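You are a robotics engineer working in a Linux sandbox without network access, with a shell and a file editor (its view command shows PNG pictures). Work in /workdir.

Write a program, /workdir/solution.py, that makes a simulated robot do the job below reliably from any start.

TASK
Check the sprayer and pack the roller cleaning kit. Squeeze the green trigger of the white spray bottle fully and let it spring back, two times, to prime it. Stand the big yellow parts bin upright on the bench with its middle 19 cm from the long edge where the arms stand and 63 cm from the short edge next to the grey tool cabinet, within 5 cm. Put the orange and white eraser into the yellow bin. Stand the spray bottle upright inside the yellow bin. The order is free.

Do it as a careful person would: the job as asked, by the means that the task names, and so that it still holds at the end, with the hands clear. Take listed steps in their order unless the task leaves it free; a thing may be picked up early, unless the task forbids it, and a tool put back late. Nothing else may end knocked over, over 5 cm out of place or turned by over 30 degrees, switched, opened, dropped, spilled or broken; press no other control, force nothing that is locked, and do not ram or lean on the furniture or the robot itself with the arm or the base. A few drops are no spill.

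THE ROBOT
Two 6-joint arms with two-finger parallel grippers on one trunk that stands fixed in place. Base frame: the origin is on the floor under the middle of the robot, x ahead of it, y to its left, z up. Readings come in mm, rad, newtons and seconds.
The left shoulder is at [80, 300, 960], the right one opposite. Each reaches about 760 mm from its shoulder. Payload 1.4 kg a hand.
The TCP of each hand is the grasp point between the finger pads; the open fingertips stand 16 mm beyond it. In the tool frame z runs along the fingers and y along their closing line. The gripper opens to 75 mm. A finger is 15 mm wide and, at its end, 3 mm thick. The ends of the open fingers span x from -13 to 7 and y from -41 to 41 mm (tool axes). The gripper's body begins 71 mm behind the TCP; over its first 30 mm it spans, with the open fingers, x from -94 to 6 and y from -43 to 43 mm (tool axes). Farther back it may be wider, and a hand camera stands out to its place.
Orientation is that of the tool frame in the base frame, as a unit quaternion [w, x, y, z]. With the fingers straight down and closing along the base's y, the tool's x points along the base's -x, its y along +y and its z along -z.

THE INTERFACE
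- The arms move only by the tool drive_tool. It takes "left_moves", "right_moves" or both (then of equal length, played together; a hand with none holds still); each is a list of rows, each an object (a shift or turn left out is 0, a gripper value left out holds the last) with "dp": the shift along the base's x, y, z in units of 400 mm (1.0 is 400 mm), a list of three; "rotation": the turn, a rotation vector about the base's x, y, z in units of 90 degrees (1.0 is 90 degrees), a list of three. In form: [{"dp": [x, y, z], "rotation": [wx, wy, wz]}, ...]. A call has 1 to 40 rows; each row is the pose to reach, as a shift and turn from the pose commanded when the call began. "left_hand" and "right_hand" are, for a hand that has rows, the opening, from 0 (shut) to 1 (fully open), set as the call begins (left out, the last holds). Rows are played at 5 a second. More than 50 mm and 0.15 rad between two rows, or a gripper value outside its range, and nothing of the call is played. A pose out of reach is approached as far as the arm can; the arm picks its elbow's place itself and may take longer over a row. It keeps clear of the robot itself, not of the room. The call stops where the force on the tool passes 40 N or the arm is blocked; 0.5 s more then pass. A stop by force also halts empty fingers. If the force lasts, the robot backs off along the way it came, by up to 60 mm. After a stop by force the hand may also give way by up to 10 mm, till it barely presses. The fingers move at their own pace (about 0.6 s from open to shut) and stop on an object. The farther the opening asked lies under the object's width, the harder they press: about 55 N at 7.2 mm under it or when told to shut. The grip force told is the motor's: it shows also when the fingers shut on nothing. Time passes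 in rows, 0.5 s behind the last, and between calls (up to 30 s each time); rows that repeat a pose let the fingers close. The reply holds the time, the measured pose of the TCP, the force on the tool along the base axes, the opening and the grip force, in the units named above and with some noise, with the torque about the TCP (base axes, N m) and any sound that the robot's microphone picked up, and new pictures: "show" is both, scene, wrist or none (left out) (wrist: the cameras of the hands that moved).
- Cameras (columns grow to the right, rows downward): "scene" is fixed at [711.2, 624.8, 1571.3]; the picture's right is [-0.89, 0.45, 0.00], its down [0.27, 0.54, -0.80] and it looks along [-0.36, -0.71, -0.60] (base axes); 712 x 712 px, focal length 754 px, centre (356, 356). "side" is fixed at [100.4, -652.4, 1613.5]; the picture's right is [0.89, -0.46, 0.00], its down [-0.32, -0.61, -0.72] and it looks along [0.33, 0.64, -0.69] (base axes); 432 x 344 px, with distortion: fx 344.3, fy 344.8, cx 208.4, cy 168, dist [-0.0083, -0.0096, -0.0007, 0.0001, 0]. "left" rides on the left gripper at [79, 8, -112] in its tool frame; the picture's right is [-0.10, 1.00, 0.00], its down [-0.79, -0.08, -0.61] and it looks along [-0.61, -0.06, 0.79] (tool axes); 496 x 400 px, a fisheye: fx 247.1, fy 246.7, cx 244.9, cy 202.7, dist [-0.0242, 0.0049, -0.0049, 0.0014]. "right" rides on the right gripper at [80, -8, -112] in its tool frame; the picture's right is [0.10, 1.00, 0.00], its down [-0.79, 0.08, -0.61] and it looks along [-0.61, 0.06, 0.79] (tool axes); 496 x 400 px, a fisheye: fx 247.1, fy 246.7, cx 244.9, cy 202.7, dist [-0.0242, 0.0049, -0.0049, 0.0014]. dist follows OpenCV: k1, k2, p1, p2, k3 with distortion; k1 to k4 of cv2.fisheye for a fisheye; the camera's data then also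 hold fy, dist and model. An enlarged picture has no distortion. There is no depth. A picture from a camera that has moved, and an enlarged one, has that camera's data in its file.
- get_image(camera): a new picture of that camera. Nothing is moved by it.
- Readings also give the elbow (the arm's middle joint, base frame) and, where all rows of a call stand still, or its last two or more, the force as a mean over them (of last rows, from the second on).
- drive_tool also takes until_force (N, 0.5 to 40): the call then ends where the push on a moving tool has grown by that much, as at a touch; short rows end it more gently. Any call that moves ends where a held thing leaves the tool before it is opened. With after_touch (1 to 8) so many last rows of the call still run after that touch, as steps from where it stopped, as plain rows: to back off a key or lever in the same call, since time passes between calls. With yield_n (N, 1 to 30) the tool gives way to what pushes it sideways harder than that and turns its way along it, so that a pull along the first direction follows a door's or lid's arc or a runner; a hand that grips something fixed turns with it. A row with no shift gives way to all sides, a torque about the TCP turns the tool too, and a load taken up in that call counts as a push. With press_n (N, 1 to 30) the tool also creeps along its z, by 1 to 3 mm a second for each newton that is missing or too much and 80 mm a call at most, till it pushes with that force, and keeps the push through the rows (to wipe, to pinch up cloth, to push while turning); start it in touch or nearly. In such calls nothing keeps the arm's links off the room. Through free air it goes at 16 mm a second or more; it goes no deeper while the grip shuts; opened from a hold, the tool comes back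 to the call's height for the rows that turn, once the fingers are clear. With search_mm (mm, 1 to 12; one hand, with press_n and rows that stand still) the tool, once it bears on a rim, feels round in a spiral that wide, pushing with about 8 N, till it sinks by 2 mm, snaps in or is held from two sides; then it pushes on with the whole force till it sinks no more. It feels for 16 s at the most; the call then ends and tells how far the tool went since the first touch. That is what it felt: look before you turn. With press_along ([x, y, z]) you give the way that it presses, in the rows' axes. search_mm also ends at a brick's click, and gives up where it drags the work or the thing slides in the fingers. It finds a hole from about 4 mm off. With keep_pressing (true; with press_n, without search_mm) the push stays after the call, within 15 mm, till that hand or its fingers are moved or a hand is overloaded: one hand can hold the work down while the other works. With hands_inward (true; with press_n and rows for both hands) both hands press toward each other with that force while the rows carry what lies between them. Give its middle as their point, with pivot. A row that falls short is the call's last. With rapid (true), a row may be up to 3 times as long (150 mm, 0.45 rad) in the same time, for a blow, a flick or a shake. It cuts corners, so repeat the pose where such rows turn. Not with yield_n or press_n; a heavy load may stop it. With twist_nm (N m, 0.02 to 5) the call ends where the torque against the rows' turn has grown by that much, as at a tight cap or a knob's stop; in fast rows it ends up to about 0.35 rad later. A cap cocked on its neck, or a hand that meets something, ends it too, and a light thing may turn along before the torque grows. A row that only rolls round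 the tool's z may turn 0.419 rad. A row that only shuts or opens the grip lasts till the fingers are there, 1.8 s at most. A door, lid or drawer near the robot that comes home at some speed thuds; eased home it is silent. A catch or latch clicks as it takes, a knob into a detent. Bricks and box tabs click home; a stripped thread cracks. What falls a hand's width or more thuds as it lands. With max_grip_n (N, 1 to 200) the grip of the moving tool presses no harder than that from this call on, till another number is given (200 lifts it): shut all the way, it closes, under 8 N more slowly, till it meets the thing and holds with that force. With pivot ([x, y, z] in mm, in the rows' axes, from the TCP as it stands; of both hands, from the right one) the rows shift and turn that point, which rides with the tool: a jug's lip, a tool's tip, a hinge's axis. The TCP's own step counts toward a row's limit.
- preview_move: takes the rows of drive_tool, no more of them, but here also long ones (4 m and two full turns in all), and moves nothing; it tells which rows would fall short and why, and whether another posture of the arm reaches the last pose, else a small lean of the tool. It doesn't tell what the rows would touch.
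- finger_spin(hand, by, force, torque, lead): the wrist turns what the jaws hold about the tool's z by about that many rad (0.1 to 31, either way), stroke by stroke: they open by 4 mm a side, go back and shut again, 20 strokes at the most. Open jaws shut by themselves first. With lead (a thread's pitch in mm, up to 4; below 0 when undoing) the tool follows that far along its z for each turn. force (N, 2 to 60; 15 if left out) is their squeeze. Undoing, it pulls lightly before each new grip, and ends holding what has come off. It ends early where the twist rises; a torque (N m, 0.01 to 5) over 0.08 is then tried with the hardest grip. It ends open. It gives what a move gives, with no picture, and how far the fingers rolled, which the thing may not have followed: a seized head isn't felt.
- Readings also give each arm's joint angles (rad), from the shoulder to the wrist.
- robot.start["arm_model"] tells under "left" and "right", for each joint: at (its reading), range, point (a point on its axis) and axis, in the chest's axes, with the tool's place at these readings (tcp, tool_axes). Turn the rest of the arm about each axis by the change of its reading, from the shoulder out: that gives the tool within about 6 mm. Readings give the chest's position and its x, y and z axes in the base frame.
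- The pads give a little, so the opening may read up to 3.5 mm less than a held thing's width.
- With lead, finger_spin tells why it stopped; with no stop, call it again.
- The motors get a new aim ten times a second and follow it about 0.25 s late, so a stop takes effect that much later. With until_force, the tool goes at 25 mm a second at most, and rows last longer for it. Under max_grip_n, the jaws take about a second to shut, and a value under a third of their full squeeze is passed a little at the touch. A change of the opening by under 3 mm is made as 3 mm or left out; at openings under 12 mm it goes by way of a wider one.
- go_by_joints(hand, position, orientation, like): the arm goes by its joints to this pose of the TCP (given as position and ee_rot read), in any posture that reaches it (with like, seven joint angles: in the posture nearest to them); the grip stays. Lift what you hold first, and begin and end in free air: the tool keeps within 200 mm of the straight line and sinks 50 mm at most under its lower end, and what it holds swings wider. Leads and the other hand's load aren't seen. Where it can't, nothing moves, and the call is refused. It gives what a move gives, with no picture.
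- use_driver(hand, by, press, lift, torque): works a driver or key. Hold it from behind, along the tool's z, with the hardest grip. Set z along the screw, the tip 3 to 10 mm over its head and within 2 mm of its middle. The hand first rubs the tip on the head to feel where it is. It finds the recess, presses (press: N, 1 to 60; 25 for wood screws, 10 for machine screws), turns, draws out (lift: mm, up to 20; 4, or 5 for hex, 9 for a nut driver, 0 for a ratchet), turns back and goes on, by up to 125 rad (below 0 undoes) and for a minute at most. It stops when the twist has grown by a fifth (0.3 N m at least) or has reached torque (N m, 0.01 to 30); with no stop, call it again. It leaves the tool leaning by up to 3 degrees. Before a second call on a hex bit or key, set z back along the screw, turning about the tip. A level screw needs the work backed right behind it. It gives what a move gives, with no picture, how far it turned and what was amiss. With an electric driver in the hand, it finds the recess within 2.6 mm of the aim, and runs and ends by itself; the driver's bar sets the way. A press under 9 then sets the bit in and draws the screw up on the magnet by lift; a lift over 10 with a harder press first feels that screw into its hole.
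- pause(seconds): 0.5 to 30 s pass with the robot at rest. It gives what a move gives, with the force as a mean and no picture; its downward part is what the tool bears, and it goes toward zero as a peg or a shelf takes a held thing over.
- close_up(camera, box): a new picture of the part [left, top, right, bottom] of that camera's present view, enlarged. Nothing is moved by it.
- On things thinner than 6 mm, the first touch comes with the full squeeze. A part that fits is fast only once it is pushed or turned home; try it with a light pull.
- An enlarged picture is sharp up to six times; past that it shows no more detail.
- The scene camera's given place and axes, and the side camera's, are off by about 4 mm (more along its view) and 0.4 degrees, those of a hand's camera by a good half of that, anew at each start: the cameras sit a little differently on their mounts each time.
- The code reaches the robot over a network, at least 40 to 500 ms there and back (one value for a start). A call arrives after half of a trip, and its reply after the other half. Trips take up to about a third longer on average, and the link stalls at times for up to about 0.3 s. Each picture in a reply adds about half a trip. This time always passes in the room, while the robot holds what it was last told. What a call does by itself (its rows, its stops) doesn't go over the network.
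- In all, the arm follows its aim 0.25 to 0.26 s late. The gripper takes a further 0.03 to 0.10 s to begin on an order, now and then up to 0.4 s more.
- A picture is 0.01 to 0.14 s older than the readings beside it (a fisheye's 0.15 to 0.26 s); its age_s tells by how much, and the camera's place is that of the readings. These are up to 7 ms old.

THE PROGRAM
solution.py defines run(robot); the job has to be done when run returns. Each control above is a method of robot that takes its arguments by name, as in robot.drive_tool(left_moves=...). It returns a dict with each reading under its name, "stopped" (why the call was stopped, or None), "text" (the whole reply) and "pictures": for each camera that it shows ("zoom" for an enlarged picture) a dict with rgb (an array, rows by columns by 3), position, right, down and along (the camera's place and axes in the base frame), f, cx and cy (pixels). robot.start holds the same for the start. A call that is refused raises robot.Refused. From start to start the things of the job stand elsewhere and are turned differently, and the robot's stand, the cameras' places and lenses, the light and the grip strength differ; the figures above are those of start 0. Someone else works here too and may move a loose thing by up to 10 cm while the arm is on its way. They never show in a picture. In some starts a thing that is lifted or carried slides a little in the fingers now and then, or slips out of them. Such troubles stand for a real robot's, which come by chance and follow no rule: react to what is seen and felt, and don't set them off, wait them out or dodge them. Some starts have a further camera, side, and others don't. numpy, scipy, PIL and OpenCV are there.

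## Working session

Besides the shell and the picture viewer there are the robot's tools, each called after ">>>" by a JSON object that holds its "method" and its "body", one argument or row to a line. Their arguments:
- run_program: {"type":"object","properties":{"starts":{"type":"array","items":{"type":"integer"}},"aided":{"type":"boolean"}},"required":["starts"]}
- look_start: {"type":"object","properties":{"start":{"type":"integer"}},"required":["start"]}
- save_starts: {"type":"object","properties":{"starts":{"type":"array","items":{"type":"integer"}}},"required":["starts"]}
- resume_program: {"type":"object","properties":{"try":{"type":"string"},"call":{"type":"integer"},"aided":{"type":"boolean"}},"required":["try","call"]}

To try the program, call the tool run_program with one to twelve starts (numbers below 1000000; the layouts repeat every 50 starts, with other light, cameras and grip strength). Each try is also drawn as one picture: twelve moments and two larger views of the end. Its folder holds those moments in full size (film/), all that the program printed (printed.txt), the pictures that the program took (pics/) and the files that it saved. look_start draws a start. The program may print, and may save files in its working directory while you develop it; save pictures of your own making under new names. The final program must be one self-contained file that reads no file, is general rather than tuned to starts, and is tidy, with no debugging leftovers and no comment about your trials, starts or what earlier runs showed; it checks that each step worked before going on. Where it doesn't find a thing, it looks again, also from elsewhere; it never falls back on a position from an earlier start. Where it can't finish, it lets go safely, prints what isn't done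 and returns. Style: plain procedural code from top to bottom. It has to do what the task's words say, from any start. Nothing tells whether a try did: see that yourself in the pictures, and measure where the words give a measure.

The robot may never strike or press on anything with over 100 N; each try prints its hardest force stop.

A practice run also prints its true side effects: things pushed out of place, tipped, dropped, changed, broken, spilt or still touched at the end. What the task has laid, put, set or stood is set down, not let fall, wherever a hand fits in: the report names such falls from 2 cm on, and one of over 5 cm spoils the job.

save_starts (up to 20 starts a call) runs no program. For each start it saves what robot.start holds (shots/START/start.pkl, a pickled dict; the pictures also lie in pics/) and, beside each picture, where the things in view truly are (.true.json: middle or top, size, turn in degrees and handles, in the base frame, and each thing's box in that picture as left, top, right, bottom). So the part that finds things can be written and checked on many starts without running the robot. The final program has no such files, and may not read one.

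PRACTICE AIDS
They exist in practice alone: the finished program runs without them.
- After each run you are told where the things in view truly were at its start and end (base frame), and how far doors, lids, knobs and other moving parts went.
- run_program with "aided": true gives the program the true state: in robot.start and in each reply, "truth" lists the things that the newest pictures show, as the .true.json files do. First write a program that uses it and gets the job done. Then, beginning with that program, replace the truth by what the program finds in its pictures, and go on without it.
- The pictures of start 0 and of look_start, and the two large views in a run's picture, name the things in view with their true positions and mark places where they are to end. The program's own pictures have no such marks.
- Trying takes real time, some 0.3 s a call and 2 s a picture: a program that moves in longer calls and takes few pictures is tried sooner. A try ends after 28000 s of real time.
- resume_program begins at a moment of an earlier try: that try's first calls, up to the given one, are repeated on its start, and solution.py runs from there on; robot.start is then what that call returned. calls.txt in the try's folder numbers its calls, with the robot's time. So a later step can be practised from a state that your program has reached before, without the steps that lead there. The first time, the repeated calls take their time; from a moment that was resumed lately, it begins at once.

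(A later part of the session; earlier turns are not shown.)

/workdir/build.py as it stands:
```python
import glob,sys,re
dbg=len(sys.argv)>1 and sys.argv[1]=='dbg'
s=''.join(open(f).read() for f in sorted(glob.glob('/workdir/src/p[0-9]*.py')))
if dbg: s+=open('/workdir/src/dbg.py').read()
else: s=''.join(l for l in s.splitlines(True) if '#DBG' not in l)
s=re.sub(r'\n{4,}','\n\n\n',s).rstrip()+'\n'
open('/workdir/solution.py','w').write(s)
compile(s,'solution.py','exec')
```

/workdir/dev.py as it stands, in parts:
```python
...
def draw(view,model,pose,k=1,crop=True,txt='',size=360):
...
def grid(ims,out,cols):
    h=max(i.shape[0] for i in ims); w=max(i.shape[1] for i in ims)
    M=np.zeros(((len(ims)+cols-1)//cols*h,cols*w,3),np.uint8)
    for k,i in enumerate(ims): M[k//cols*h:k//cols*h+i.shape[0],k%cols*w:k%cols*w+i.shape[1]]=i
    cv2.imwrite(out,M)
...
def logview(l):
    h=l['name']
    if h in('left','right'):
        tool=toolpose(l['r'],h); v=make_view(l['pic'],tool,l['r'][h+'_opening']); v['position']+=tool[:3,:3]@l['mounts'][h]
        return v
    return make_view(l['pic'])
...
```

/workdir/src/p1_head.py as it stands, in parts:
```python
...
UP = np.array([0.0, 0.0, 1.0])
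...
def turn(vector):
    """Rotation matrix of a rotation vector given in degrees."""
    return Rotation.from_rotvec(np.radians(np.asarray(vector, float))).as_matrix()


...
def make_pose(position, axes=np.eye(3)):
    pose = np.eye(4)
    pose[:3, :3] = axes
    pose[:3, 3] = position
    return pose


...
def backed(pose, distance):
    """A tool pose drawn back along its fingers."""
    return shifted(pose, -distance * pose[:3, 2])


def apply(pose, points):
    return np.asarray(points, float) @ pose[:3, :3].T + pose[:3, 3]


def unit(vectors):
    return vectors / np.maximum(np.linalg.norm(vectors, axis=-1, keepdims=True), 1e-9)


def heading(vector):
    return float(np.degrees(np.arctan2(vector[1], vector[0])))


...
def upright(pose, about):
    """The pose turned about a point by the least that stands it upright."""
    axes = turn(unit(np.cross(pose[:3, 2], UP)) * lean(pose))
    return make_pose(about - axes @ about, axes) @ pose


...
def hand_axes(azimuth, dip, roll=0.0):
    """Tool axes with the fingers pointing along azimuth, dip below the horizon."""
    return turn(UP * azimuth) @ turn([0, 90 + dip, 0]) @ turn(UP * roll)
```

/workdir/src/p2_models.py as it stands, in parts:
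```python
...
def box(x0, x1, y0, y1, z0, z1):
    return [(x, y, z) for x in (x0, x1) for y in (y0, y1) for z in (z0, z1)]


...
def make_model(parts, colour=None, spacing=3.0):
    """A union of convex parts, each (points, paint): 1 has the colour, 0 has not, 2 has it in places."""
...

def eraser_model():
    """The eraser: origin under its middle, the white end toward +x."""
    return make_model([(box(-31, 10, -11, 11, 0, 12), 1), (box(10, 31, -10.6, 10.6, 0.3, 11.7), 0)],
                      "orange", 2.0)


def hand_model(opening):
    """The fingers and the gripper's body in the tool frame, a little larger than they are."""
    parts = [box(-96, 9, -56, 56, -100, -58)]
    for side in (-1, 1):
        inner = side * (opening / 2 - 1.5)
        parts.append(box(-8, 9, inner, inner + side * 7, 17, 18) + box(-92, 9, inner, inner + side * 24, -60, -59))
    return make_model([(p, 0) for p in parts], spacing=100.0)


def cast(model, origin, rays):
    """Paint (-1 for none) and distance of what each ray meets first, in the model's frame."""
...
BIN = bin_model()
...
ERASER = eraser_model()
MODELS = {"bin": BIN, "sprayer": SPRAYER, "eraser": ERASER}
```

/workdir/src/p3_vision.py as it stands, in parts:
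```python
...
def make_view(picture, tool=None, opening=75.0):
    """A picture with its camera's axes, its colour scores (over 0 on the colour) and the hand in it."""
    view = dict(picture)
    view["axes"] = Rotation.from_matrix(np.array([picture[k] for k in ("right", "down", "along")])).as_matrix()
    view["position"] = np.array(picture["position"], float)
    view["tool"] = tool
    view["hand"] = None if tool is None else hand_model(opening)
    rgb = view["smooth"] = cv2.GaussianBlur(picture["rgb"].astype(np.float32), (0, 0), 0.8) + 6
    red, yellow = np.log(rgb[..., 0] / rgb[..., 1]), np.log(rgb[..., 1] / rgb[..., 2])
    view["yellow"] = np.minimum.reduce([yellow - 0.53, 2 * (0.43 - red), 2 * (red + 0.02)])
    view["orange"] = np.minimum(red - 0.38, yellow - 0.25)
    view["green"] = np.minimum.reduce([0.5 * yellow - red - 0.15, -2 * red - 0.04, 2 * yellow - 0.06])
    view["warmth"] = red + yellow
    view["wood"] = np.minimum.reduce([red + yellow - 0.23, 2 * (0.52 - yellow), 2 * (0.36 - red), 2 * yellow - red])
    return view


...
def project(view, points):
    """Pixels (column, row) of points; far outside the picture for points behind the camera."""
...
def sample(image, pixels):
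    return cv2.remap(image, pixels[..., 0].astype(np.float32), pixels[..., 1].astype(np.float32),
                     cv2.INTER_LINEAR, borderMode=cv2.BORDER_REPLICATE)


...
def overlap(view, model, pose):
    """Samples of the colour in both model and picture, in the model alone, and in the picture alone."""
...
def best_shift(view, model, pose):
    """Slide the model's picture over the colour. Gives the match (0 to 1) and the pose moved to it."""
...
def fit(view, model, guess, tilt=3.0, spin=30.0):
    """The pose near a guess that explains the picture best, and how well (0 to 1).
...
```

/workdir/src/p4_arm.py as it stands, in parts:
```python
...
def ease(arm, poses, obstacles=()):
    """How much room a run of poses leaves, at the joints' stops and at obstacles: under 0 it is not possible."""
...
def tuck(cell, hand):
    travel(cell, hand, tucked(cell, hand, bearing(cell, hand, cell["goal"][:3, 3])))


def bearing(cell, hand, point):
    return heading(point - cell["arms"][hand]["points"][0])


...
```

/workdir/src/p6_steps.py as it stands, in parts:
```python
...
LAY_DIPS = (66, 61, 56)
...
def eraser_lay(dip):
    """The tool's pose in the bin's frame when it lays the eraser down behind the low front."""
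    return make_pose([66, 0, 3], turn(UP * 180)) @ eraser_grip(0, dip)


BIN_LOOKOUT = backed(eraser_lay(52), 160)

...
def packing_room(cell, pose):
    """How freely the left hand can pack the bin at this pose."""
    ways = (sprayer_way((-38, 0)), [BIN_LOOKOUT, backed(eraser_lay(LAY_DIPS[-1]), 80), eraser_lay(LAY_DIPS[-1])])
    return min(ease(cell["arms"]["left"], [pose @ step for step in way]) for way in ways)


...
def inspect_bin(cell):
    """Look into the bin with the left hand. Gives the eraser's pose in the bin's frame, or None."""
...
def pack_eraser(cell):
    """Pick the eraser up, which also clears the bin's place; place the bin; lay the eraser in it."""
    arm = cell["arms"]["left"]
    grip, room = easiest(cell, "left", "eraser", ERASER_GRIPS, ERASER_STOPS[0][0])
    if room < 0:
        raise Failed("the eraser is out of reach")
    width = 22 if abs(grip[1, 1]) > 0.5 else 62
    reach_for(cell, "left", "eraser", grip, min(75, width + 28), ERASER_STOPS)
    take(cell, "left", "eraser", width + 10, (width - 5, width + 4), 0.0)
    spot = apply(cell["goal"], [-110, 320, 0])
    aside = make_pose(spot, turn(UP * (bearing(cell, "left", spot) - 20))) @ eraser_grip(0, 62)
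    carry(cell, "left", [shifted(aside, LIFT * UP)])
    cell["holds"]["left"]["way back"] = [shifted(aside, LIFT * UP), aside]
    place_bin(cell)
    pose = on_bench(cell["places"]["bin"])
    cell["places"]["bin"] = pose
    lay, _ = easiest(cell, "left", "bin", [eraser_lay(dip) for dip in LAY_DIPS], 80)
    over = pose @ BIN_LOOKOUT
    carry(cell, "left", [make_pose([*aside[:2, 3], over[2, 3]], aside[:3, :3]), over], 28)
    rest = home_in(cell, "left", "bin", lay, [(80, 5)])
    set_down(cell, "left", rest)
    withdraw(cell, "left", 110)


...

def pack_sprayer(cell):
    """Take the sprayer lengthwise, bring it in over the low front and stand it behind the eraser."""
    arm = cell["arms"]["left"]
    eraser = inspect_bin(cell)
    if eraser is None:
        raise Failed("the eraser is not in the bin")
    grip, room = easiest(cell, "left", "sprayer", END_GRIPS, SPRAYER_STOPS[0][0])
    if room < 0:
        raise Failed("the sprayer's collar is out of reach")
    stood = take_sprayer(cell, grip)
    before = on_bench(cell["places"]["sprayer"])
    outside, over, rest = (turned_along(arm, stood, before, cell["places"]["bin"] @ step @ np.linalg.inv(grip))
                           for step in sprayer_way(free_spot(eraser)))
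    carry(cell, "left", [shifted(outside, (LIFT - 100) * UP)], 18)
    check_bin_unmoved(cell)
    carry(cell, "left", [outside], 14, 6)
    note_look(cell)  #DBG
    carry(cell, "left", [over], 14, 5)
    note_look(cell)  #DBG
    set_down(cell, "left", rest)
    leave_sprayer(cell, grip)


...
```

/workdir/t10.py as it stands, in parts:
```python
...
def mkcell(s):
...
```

View /workdir/v/f.png

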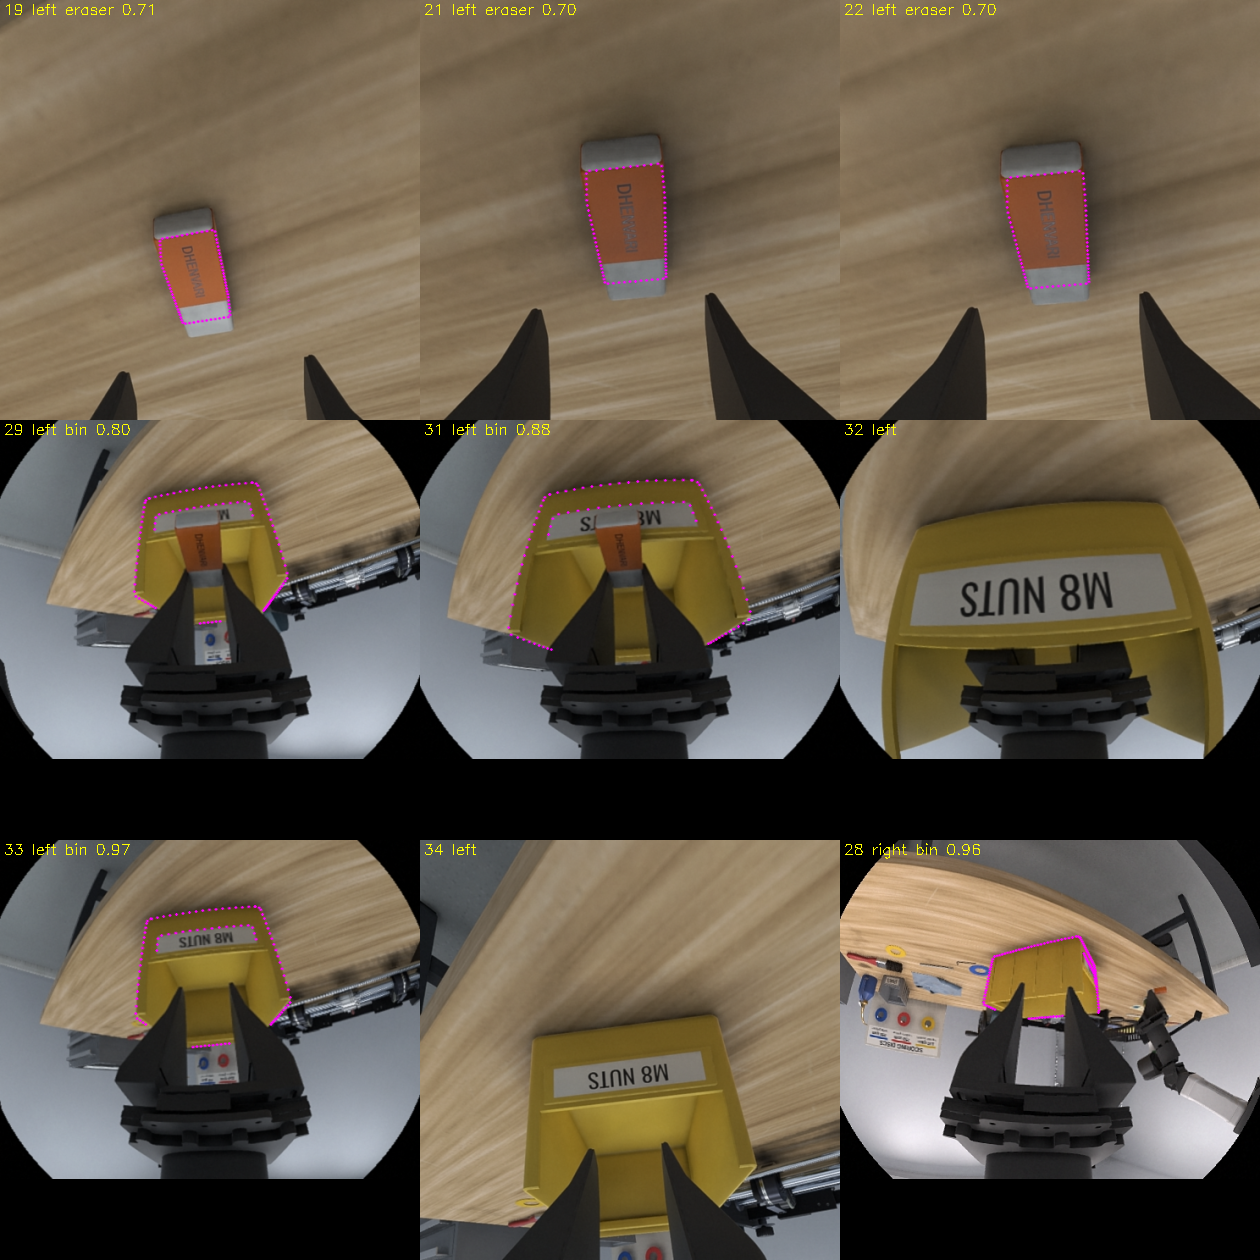

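```bash
cd /workdir && python3 - <<'E'
import re
s=open('src/p2_models.py').read()
s=s.replace('''[(box(-31, 10, -11, 11, 0, 12), 1), (box(10, 31, -10.6, 10.6, 0.3, 11.7), 0)]''','''[(box(-30.7, 10, -11, 11, 0, 12), 1), (box(-31, 31, -10.7, 10.7, 0.3, 11.7), 0)]''')
open('src/p2_models.py','w').write(s)
E
cat > t12.py <<'E'
import sys
from dev import *
L=pickle.load(open(sys.argv[1]+'/log.pkl','rb'))
ims=[]
for i in map(int,sys.argv[2:]):
    l=L[i]; v=logview(l)
    name,pose,score=l['fits'][0]
    p,s=fit(v,MODELS[name],pose,3,15)
    u=p if v['tool'] is None else upright(p,v['tool'][:3,3])
    print(i,score,s,u[:3,3],heading(p[:3,0]),p[:2,2]*57.3)
    ims.append(draw(v,MODELS[name],p,txt='%d %.2f'%(i,s),size=400))
grid(ims,'v/f.png',3)
E
python3 t12.py runs/007_start7 5 19 20 21 22
python3 - <<'E'
import pickle,numpy as np
s=pickle.load(open('/workdir/shots/0/start.pkl','rb'))
print(np.degrees(s['arm_model']['left']['range']).round())
E
```

```text
5 0.9030673019654556 0.9129432755928928 [482.4 118.5 859.9] -13.202119531097901 [-0.  0.]
19 0.7053913979942115 0.8424973394820859 [489.9 112.7 866.2] -11.484842415218917 [3.1 2.2]
20 0.7442481636617495 0.856013720080531 [489.5 111.1 865.7] -11.145980031825975 [4.6 1.9]
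21 0.6961455954605218 0.7825782140040313 [485.7 111.9 863.5] -10.6159060353745 [3.8 1.4]
22 0.6984194788551902 0.7771652142984172 [485.6 112.  863.1] -10.894976301887928 [3.9 1.8]
[[-148.  173.]
 [ -88.  118.]
 [   0.    0.]
 [   2.  175.]
 [ -88.   88.]
 [   2.  178.]
 [-118.  118.]]
```

View /workdir/v/f.png

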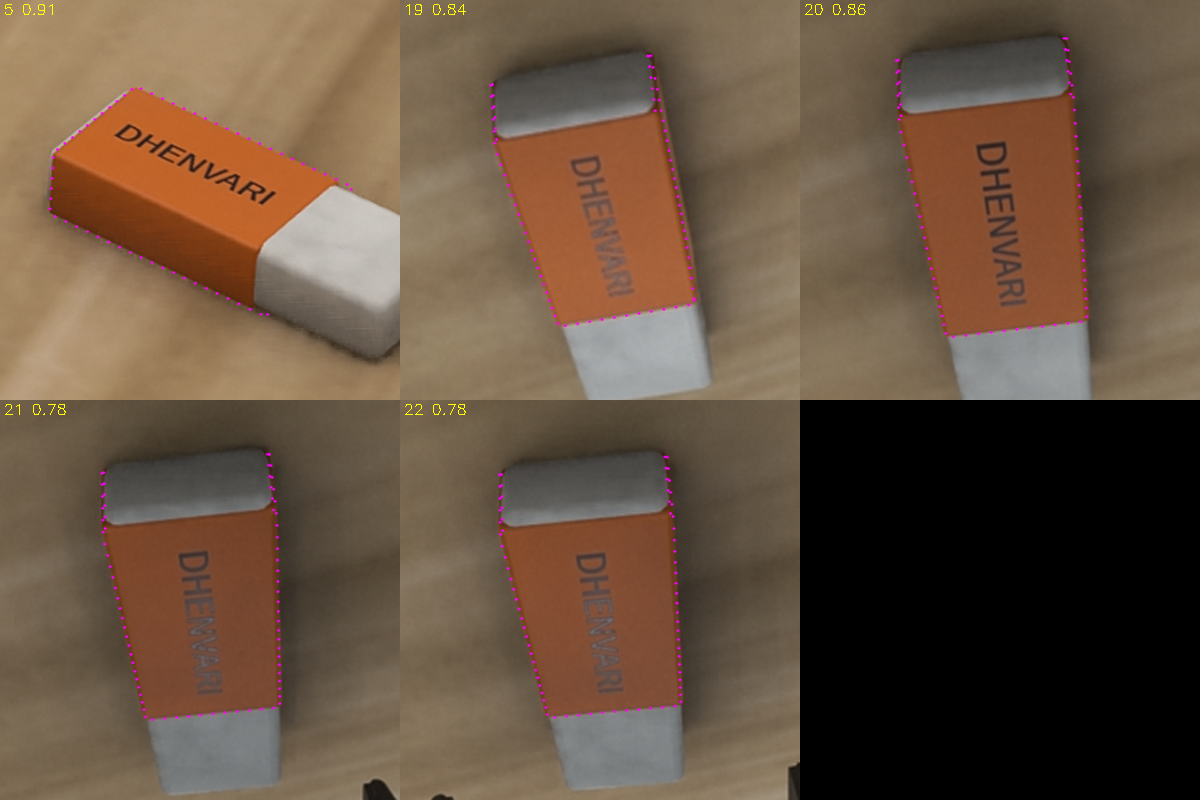

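```bash
cd /workdir && python3 - <<'E'
s=open('src/p2_models.py').read()
a=s.index('def eraser_model'); b=s.index('def hand_model')
s=s[:a]+'''def eraser_model():
    """The eraser: origin under its middle, the bare white end toward +x."""
    sections = [(-31.2, -30.5, 0), (-30.5, 10, 1), (10, 31, 0)]
    return make_model([(box(x0, x1, -11, 11, 0, 12), paint) for x0, x1, paint in sections], "orange", 2.0)


'''+s[b:]
open('src/p2_models.py','w').write(s)
s=open('src/p3_vision.py').read()
s=s.replace('''    view["orange"] = np.minimum(red - 0.38, yellow - 0.25)
''','''    lettering = np.ones((2 * int(picture["f"] / 350) + 1,) * 2)
    view["orange"] = cv2.morphologyEx(np.minimum(red - 0.38, yellow - 0.25), cv2.MORPH_CLOSE, lettering)
''')
open('src/p3_vision.py','w').write(s)
E
python3 t12.py runs/007_start7 5 19 20 21 22; cat t10.py | head -40; cat t3.py
```

```text
5 0.9030673019654556 0.9013128780056056 [481.6 118.  859.9] -16.75747964651999 [-0.1  0.1]
19 0.7053913979942115 0.4465484349607857 [498.6 112.9 867.7] -10.743200525917764 [2.3 3.2]
20 0.7442481636617495 0.5415754923413567 [490.9 111.5 865.6] -10.721925262088455 [-1.3  3.4]
21 0.6961455954605218 0.6251050243656529 [490.4 111.  863.7] -11.054379515455981 [8.3 0.5]
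22 0.6984194788551902 0.4945842625039822 [493.2 109.6 864.4] -10.931443355894148 [2.9 0.4]
from dev import *
import time
def mkcell(s):
    start=pickle.load(open(f'shots/{s}/start.pkl','rb')); T=shot_truth(s)
    class R: pass
    R.start=start; hands=('left','right')
    cell={"robot":R,"now":start,"arms":{h:read_arm(start,h) for h in hands},"mounts":{h:np.zeros(3) for h in hands}}
    k=[n for n in T if 'strip' in n][0]; sx,sy=(T[k].get('centre') or T[k]['top'])[:2]
    cell['goal']=make_pose([sx+60,sy-220,860]); cell['edge']=sx-130; cell['bench']=make_pose([sx-130,0,860])
    cell['places']={'bin':true_pose(T,'parts bin'),'sprayer':true_pose(T,'cleaner spray'),'eraser':true_pose(T,'eraser')}
    return cell
if __name__=='__main__':
  import dev
  for s in range(20):
    cell=mkcell(s); b=find_long_edge(cell); t=time.time()
    out='%2d edge %4.1f %4.1f'%(s,b[0,3]-cell['edge'],heading(b[:3,0]))
    out+=' spr %.0f work %.0f'%(easiest(cell,'left','sprayer',END_GRIPS+SIDE_GRIPS,90)[1],working_room(cell,cell['places']['sprayer']))
    cell['places'].pop('sprayer')
    g,r=easiest(cell,'left','eraser',ERASER_GRIPS,80); out+=' eraser %.0f #%d'%(r,[i for i,x in enumerate(ERASER_GRIPS) if x is g][0])
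    for k in range(4):
        if bin_is_placed(cell): break
        msg=[]; dev.note=lambda *a: msg.append(a)
        g,way=plan_bin_move(cell); cell['places']['bin']=way[-1]
        out+=' | %.0f g%d %.0f>%.0f'%(msg[-1][-1],[i for i,x in enumerate(WALL_GRIPS) if x is g][0],heading(way[0][:3,0]),heading(way[-1][:3,0]))
    print(out,'pack %.0f'%packing_room(cell,way[-1]),'lay',[round(ease(cell['arms']['left'],[way[-1]@backed(eraser_lay(d),sh) for sh in (80,0)])) for d in LAY_DIPS],'%.1fs'%(time.time()-t))
from dev import *
import time,sys
REST=[make_pose([0,0,860])]
ims=[]
for s in range(20):
    d=pickle.load(open(f'shots/{s}/start.pkl','rb')); T=shot_truth(s)
    out=f'{s:2d}'
    for nm,M in [('parts bin',BIN),('cleaner spray',SPRAYER),('eraser',ERASER)]:
        for c in ['scene','side']:
            v=make_view(d['pictures'][c]); t=time.time()
            P,sc=search(v,M,REST); P0=true_pose(T,nm)
            if P is None: out+=' |        none       '; continue
            out+=' | %4.0f %4.0f %4.0f %.2f'%(*(P-P0)[:2,3],wrap(heading(P[:3,0])-heading(P0[:3,0])),sc)
            if nm=='eraser' and c=='scene': ims.append(draw(v,M,P,txt=str(s),size=160))
    print(out,'%.1f'%(time.time()-t))
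grid(ims,'v/a.png',10)
```

View /workdir/v/f.png

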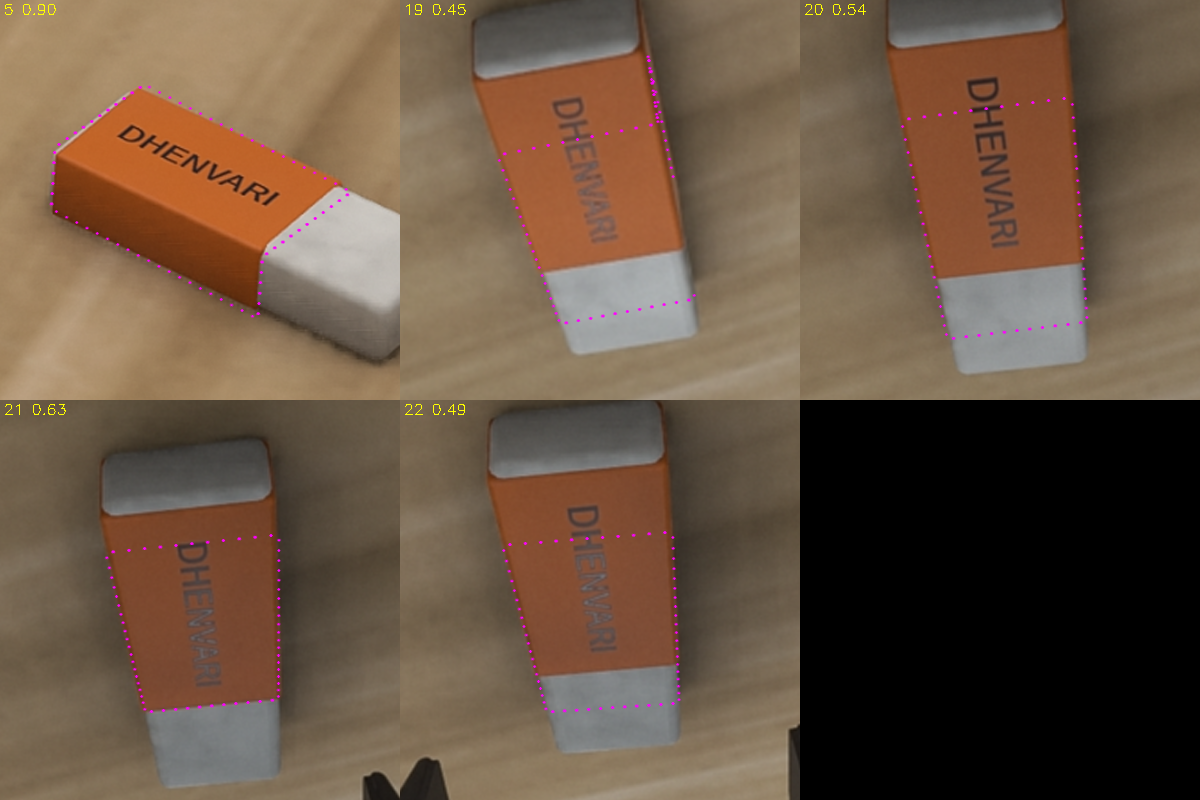

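```bash
cd /workdir && sed -i 's/p,s=fit(v,MODELS\[name\],pose,3,15)/p,s=max(fit(v,MODELS[name],pose,3,15),fit(v,MODELS[name],best_shift(v,MODELS[name],pose)[1],3,15),key=lambda i:i[1])/' t12.py && python3 t12.py runs/007_start7 5 19 20 21 22; python3 t3.py; python3 - <<'E'
import json,glob
for f in glob.glob('/workdir/shots/7/pics/*scene*.true.json'):
    for t in json.load(open(f))['things']:
        if t['name'] in('eraser','parts bin'): print(t)
E
```

```text
5 0.9030673019654556 0.9013128780056056 [481.6 118.  859.9] -16.75747964651999 [-0.1  0.1]
19 0.7053913979942115 0.8625010802869243 [486.3 112.4 864.4] -10.896944764332254 [0.8 2. ]
20 0.7442481636617495 0.917115499700778 [485.  111.3 866.5] -11.021127627084367 [2.8 1.7]
21 0.6961455954605218 0.833259775796628 [482.3 112.6 864.5] -10.556280975297044 [1.8 1.7]
22 0.6984194788551902 0.8260790714544796 [481.9 112.4 864.3] -10.787656582203102 [1.8 1.7]
 0 |   -1   12   -1 0.98 |   -0    1   -0 0.54 |   -3    6   -0 0.89 |    2    6   -1 0.77 |   -1    7    2 0.84 |    0    1    1 0.70 0.1
 1 |    7    4   -0 0.91 |    8  -12   -2 0.91 |   11   15    1 0.85 |   10   -8    4 0.70 |    8    8   -5 0.81 |    7  -31   71 0.49 0.1
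 2 |    8   -4   -1 0.75 |   -1   10   -1 0.94 |    9   -4   -0 0.85 |    5   20    1 0.82 |    8   -3   -1 0.80 |    4   15   -0 0.81 0.1
 3 |    7   -2    1 0.98 |    2    5    1 0.92 |   -0   -6    1 0.82 |    3    2    1 0.66 |    5   -6   -2 0.75 |    3    1    1 0.78 0.2
 4 |   -5    5   -0 0.97 |   -6   -0   -1 0.95 |  -13   13   -0 0.87 |   -6    3    0 0.85 |  -10   10    0 0.84 |   -3    1    3 0.78 0.1
 5 |    1    0   -0 0.95 |   -1    2    1 0.95 |    3   -2    1 0.86 |   -1    7    1 0.83 |    3   -1   -0 0.85 |    1    2    3 0.73 0.1
 6 |    0   -3    0 0.96 |   -6    1    1 0.96 |   -2   -2   -1 0.89 |  -13   10    0 0.81 |   -1   -4   -0 0.84 |   -8    5    3 0.74 0.1
 7 |    2   -1    0 0.98 |    8    8    1 0.96 |   -1    6   -0 0.89 |    5   19   -1 0.72 |    1    1   -4 0.85 |    9    9   -3 0.63 0.1
 8 |   -3    7    0 0.97 |   -1   -2    1 0.67 |   -5   11   -0 0.89 |   -0   -0   -2 0.87 |   -5    9    1 0.86 |   -4   -2   -3 0.67 0.1
 9 |   -6   -3   -0 0.95 |   -6   -2   -1 0.87 |   -5   -4    0 0.85 |   -5   -5    0 0.62 |   -6   -4   -1 0.87 |   -7   -3    4 0.70 0.1
10 |    1   -7   -1 0.98 |   38   45   87 0.65 |    4   -5    1 0.87 |    2   14    1 0.86 |    5   -7   -2 0.82 |   -1    8    3 0.74 0.1
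11 |   -5   -3   -1 0.89 |   -2   -5    1 0.94 |   -4   -7    1 0.88 |   -4   -3    1 0.76 |   -2   -6   -0 0.84 |   -3   -6   -8 0.67 0.1
12 |   -6    6    0 0.94 |    0    5   -0 0.92 |   -7    8    0 0.88 |    3   14    1 0.66 |   -8    6   -2 0.85 |    2    9   -5 0.74 0.1
13 |    0    5 -179 0.80 |   -2    7   -0 0.95 |   -4   20    1 0.91 |    0    7   -3 0.86 |   -3   10    4 0.87 |    4    7    1 0.76 0.1
14 |   -3   -4    1 0.95 |    1    1    0 0.96 |  -12   10   -1 0.85 |   -3   -1   -1 0.73 |  -24   24  179 0.80 |  -10   15  179 0.67 0.1
15 |    0    3    0 0.96 |    3    0    1 0.95 |   -3    7    1 0.85 |    3   -2    0 0.85 |   -2    4    2 0.84 |    2   -3    1 0.62 0.1
16 |   -1    6   -1 0.99 |   -4    3   -0 0.97 |   -4    4    0 0.79 |   -5   12   -2 0.79 |   -3    7    0 0.84 |  -11    8   16 0.66 0.1
17 |   -4   -2   -0 0.97 |    0    5   -1 0.92 |   -9    4    1 0.89 |    3   12    1 0.75 |   -7   -1   -2 0.85 |   -1   10    5 0.76 0.2
18 |    1    5    0 0.68 |    4    0    1 0.86 |    5   10    0 0.91 |    7   -3   -1 0.89 |  -20    9 -178 0.81 |    9   -4   -3 0.63 0.1
19 |   -5    9   -1 0.97 |    3   -0   -1 0.95 |   -3   21   -0 0.93 |   -4    1   -0 0.88 |   -3   17   -3 0.75 |   -2   -3    6 0.65 0.1
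{'name': 'parts bin', 'centre': [530.0, -270.0, 922.0], 'size': [150.0, 235.0, 125.0], 'yaw': -90.0, 'tilt': 0, 'foot_top_z': [860.0, 985.0], 'handles': [[416.0, -270.0, 925.0]], 'box': [246, 428, 500, 658]}
{'name': 'eraser', 'centre': [481.0, 117.0, 866.0], 'size': [62.0, 22.0, 12.0], 'yaw': -13.0, 'tilt': 0, 'foot_top_z': [860.0, 872.0], 'box': [434, 361, 478, 389]}
```

View /workdir/v/f.png

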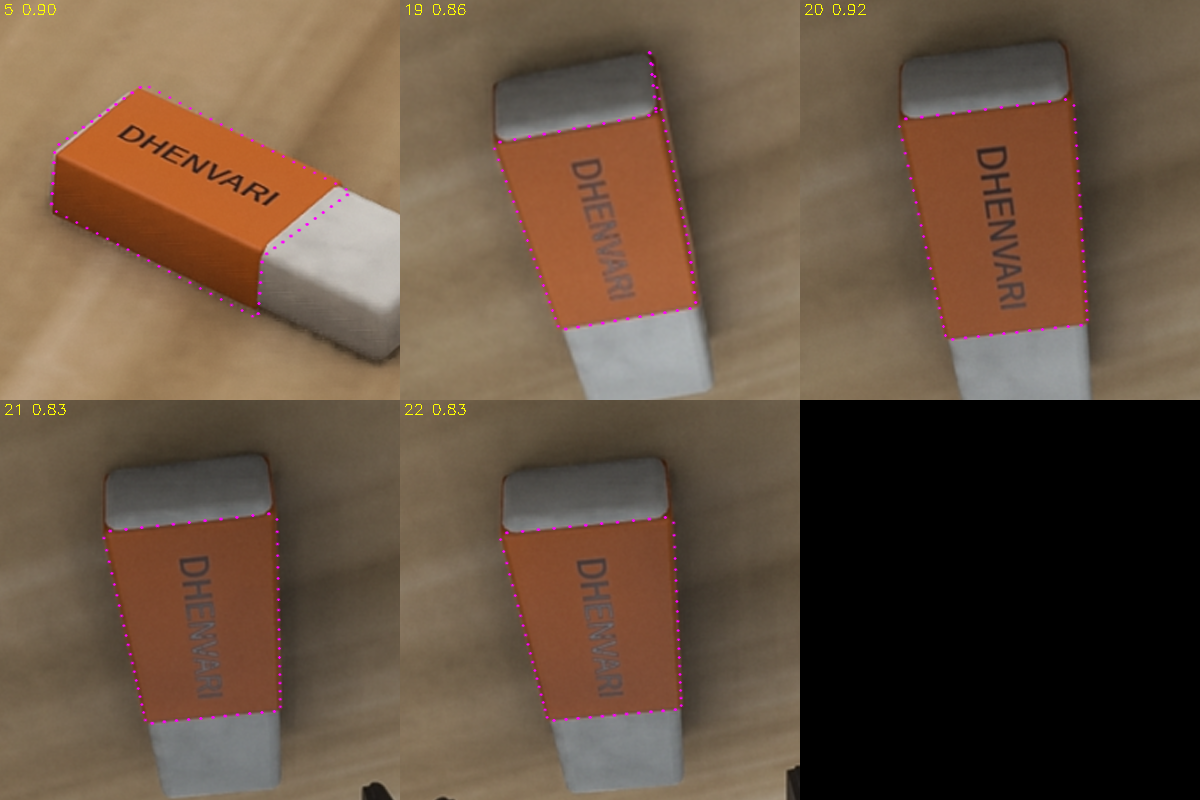

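```bash
cd /workdir && cat > t13.py <<'E'
from t10 import *
L=pickle.load(open('runs/007_start7/log.pkl','rb'))
for i in (5,19,22):
    v=logview(L[i]); p=fit(v,ERASER,best_shift(v,ERASER,L[i]['fits'][0][1])[1])[0]
    print(overlap(v,ERASER,p))
    for pt in ([-25,8,12],[-10,8,12],[5,8,12],[5,-8,12],[20,0,12],[-10,30,0],[-31.2,0,6]):
        px=project(v,apply(p,pt))[None,None]; c=sample(v['smooth'],px)[0,0]; print('  ',pt,c,np.log(c[0]/c[1]).round(2),np.log(c[1]/c[2]).round(2))
# lookout search
cells=[mkcell(s) for s in range(20)]
print([ (round(c['goal'][0,3]),round(c['goal'][1,3])) for c in cells])
cam=np.array([79,8,-112.]); ax=np.array([[-0.10,1,0],[-0.79,-0.08,-0.61],[-0.61,-0.06,0.79]])
pts=np.array([(x,y,15) for x in (-90,0,50,90) for y in (-40,0,40)],float)
res=[]
for dip,roll,az,x,y,z in itertools.product((40,50,60),(-110,-90,90,110),(180,),(70,110,150),(-80,-40,0,40,80),(170,220)):
    T=make_pose([x,y,z],hand_axes(az,dip,roll))
    o=apply(T,cam); rays=unit(pts-o); loc=rays@T[:3,:3]@ax.T
    ang=np.arccos(loc[:,2]); off=unit(loc[:,:2])*ang[:,None]*247
    ok=(abs(off[:,0])<230)&(abs(off[:,1])<185)
    ok&=cast(BIN,o,rays)[1]>np.linalg.norm(pts-o,axis=1)
    ok&=cast(hand_model(75),cam,rays@T[:3,:3])[1]>1e4
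    res.append((ok.sum()+ok[6:].sum(),dip,roll,x,y,z,T,ok))
res.sort(key=lambda r:-r[0])
for r in res[:25]:
    e=[]
    for c in cells[::3]:
        f=bearing(c,'left',c['goal'][:3,3])+180
        e.append(min(ease(c['arms']['left'],[make_pose(c['goal'][:3,3],turn(UP*(f+s)))@r[6]]) for s in (-12,24)))
    print(r[:6],r[7].astype(int),np.round(e))
E
python3 t13.py
```

```text
[1222.   112.1   17. ]
   [-25, 8, 12] [197.9 106.9  50.4] 0.62 0.75
   [-10, 8, 12] [197.3 104.9  47. ] 0.63 0.8
   [5, 8, 12] [197.3 106.   48.9] 0.62 0.77
   [5, -8, 12] [198.7 106.6  48.3] 0.62 0.79
   [20, 0, 12] [197.5 192.9 186.9] 0.02 0.03
   [-10, 30, 0] [140.3 112.6  80.7] 0.22 0.33
   [-31.2, 0, 6] [198.9 105.3  45.2] 0.64 0.85
[999.  142.1  11. ]
   [-25, 8, 12] [157.8  94.7  60. ] 0.51 0.46
   [-10, 8, 12] [168.4 100.3  62.8] 0.52 0.47
   [5, 8, 12] [172.8 103.3  65.7] 0.51 0.45
   [5, -8, 12] [173.1 103.5  64.7] 0.51 0.47
   [20, 0, 12] [174.8 179.1 180. ] -0.02 -0.0
   [-10, 30, 0] [128.8 109.   85.1] 0.17 0.25
   [-31.2, 0, 6] [88.3 85.8 81.4] 0.03 0.05
[911.  183.8   5. ]
   [-25, 8, 12] [127.4  78.   53.4] 0.49 0.38
   [-10, 8, 12] [131.7  81.5  58.2] 0.48 0.34
   [5, 8, 12] [132.9  83.7  60.7] 0.46 0.32
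   [5, -8, 12] [132.6  82.9  59.5] 0.47 0.33
   [20, 0, 12] [134.7 138.4 139.8] -0.03 -0.01
   [-10, 30, 0] [104.5  89.2  70.5] 0.16 0.24
   [-31.2, 0, 6] [87.7 85.3 82.9] 0.03 0.03
[(520, -70), (570, -70), (570, -120), (570, -70), (520, -70), (570, -70), (570, -70), (570, -70), (570, -70), (570, -120), (570, -70), (570, -70), (570, -70), (570, -120), (570, -70), (520, -70), (520, -70), (570, -20), (570, -20), (520, -20)]
(np.int64(18), 40, -110, 70, -80, 220) [1 1 1 1 1 1 1 1 1 1 1 1] [-1. -1. -1. -1. -1. -1. -1.]
(np.int64(18), 40, -110, 70, -40, 170) [1 1 1 1 1 1 1 1 1 1 1 1] [-1. -1. -1. -1. -1. -1. -1.]
(np.int64(18), 40, -110, 70, -40, 220) [1 1 1 1 1 1 1 1 1 1 1 1] [-1. -1. -1. -1. -1. -1. -1.]
(np.int64(18), 40, -110, 70, 0, 220) [1 1 1 1 1 1 1 1 1 1 1 1] [-1. -1. -1. -1. -1. -1. -1.]
(np.int64(18), 40, -110, 110, -80, 220) [1 1 1 1 1 1 1 1 1 1 1 1] [-1. -1. -1. -1. -1. -1. -1.]
(np.int64(18), 40, -110, 110, -40, 170) [1 1 1 1 1 1 1 1 1 1 1 1] [-1. -1. -1. -1. -1. -1. -1.]
(np.int64(18), 40, -110, 110, -40, 220) [1 1 1 1 1 1 1 1 1 1 1 1] [-1. -1. -1. -1. -1. -1. -1.]
(np.int64(18), 40, -110, 110, 0, 220) [1 1 1 1 1 1 1 1 1 1 1 1] [-1. -1. -1. -1. -1. -1. -1.]
(np.int64(18), 40, -90, 70, -40, 170) [1 1 1 1 1 1 1 1 1 1 1 1] [12. 12. 12. 12. 12. 12. 12.]
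(np.int64(18), 40, -90, 70, -40, 220) [1 1 1 1 1 1 1 1 1 1 1 1] [12. 12. 12.  7. 12. 12. 12.]
(np.int64(18), 40, -90, 70, 0, 170) [1 1 1 1 1 1 1 1 1 1 1 1] [8. 8. 8. 8. 8. 8. 8.]
(np.int64(18), 40, -90, 70, 0, 220) [1 1 1 1 1 1 1 1 1 1 1 1] [8. 8. 8. 8. 8. 8. 8.]
(np.int64(18), 40, 90, 70, -40, 220) [1 1 1 1 1 1 1 1 1 1 1 1] [17. 17. 17. 14. 17. 17. 17.]
(np.int64(18), 40, 90, 70, 0, 170) [1 1 1 1 1 1 1 1 1 1 1 1] [20. 20. 20. 18. 20. 20. 20.]
(np.int64(18), 40, 90, 70, 0, 220) [1 1 1 1 1 1 1 1 1 1 1 1] [20. 17. 17. -1. 17. 20. 20.]
(np.int64(18), 40, 90, 70, 40, 170) [1 1 1 1 1 1 1 1 1 1 1 1] [24. 19. 19. -1. 19. 24. 24.]
(np.int64(18), 40, 90, 70, 40, 220) [1 1 1 1 1 1 1 1 1 1 1 1] [24. -1. -1. -1. -1. 24. 15.]
(np.int64(18), 40, 90, 70, 80, 220) [1 1 1 1 1 1 1 1 1 1 1 1] [-1. -1. -1. -1. -1. -1. -1.]
(np.int64(18), 40, 90, 110, -40, 220) [1 1 1 1 1 1 1 1 1 1 1 1] [15. 16. 16. 16. 16. 15. 16.]
(np.int64(18), 40, 90, 110, 0, 220) [1 1 1 1 1 1 1 1 1 1 1 1] [20. 20. 20. 17. 20. 20. 20.]
(np.int64(18), 40, 90, 110, 40, 220) [1 1 1 1 1 1 1 1 1 1 1 1] [24. 16. 16. -1. 16. 24. 24.]
(np.int64(18), 40, 110, 70, 40, 170) [1 1 1 1 1 1 1 1 1 1 1 1] [4. 4. 4. 3. 4. 4. 4.]
(np.int64(18), 40, 110, 70, 40, 220) [1 1 1 1 1 1 1 1 1 1 1 1] [ 4.  4.  4. -1.  4.  4.  4.]
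(np.int64(18), 40, 110, 70, 80, 170) [1 1 1 1 1 1 1 1 1 1 1 1] [ 8.  4.  4. -1.  4.  8.  8.]
(np.int64(18), 40, 110, 70, 80, 220) [1 1 1 1 1 1 1 1 1 1 1 1] [ 8. -1. -1. -1. -1.  8.  2.]
```

```bash
cd /workdir && python3 - <<'E'
s=open('src/p3_vision.py').read()
s=s.replace("np.minimum(red - 0.38, yellow - 0.25)","np.minimum(red - 0.37, yellow - 0.4 * red)")
open('src/p3_vision.py','w').write(s)
s=open('src/p6_steps.py').read()
s=s.replace("BIN_LOOKOUT = backed(eraser_lay(52), 160)","BIN_APPROACH = backed(eraser_lay(52), 160)\nBIN_LOOKOUT = make_pose([90, 0, 195], hand_axes(180, 40, 90))")
s=s.replace("[BIN_LOOKOUT, backed(eraser_lay(LAY_DIPS[-1]), 80)","[BIN_LOOKOUT],\n            [BIN_APPROACH, backed(eraser_lay(LAY_DIPS[-1]), 80)")
s=s.replace("over = pose @ BIN_LOOKOUT","over = pose @ BIN_APPROACH")
s=s.replace("""    pack_sprayer(cell)
    inspect_bin(cell)
""","""    pack_sprayer(cell)
    tuck(cell, "left")
""")
open('src/p6_steps.py','w').write(s)
E
python3 build.py dbg
```

```text
(no output)
```

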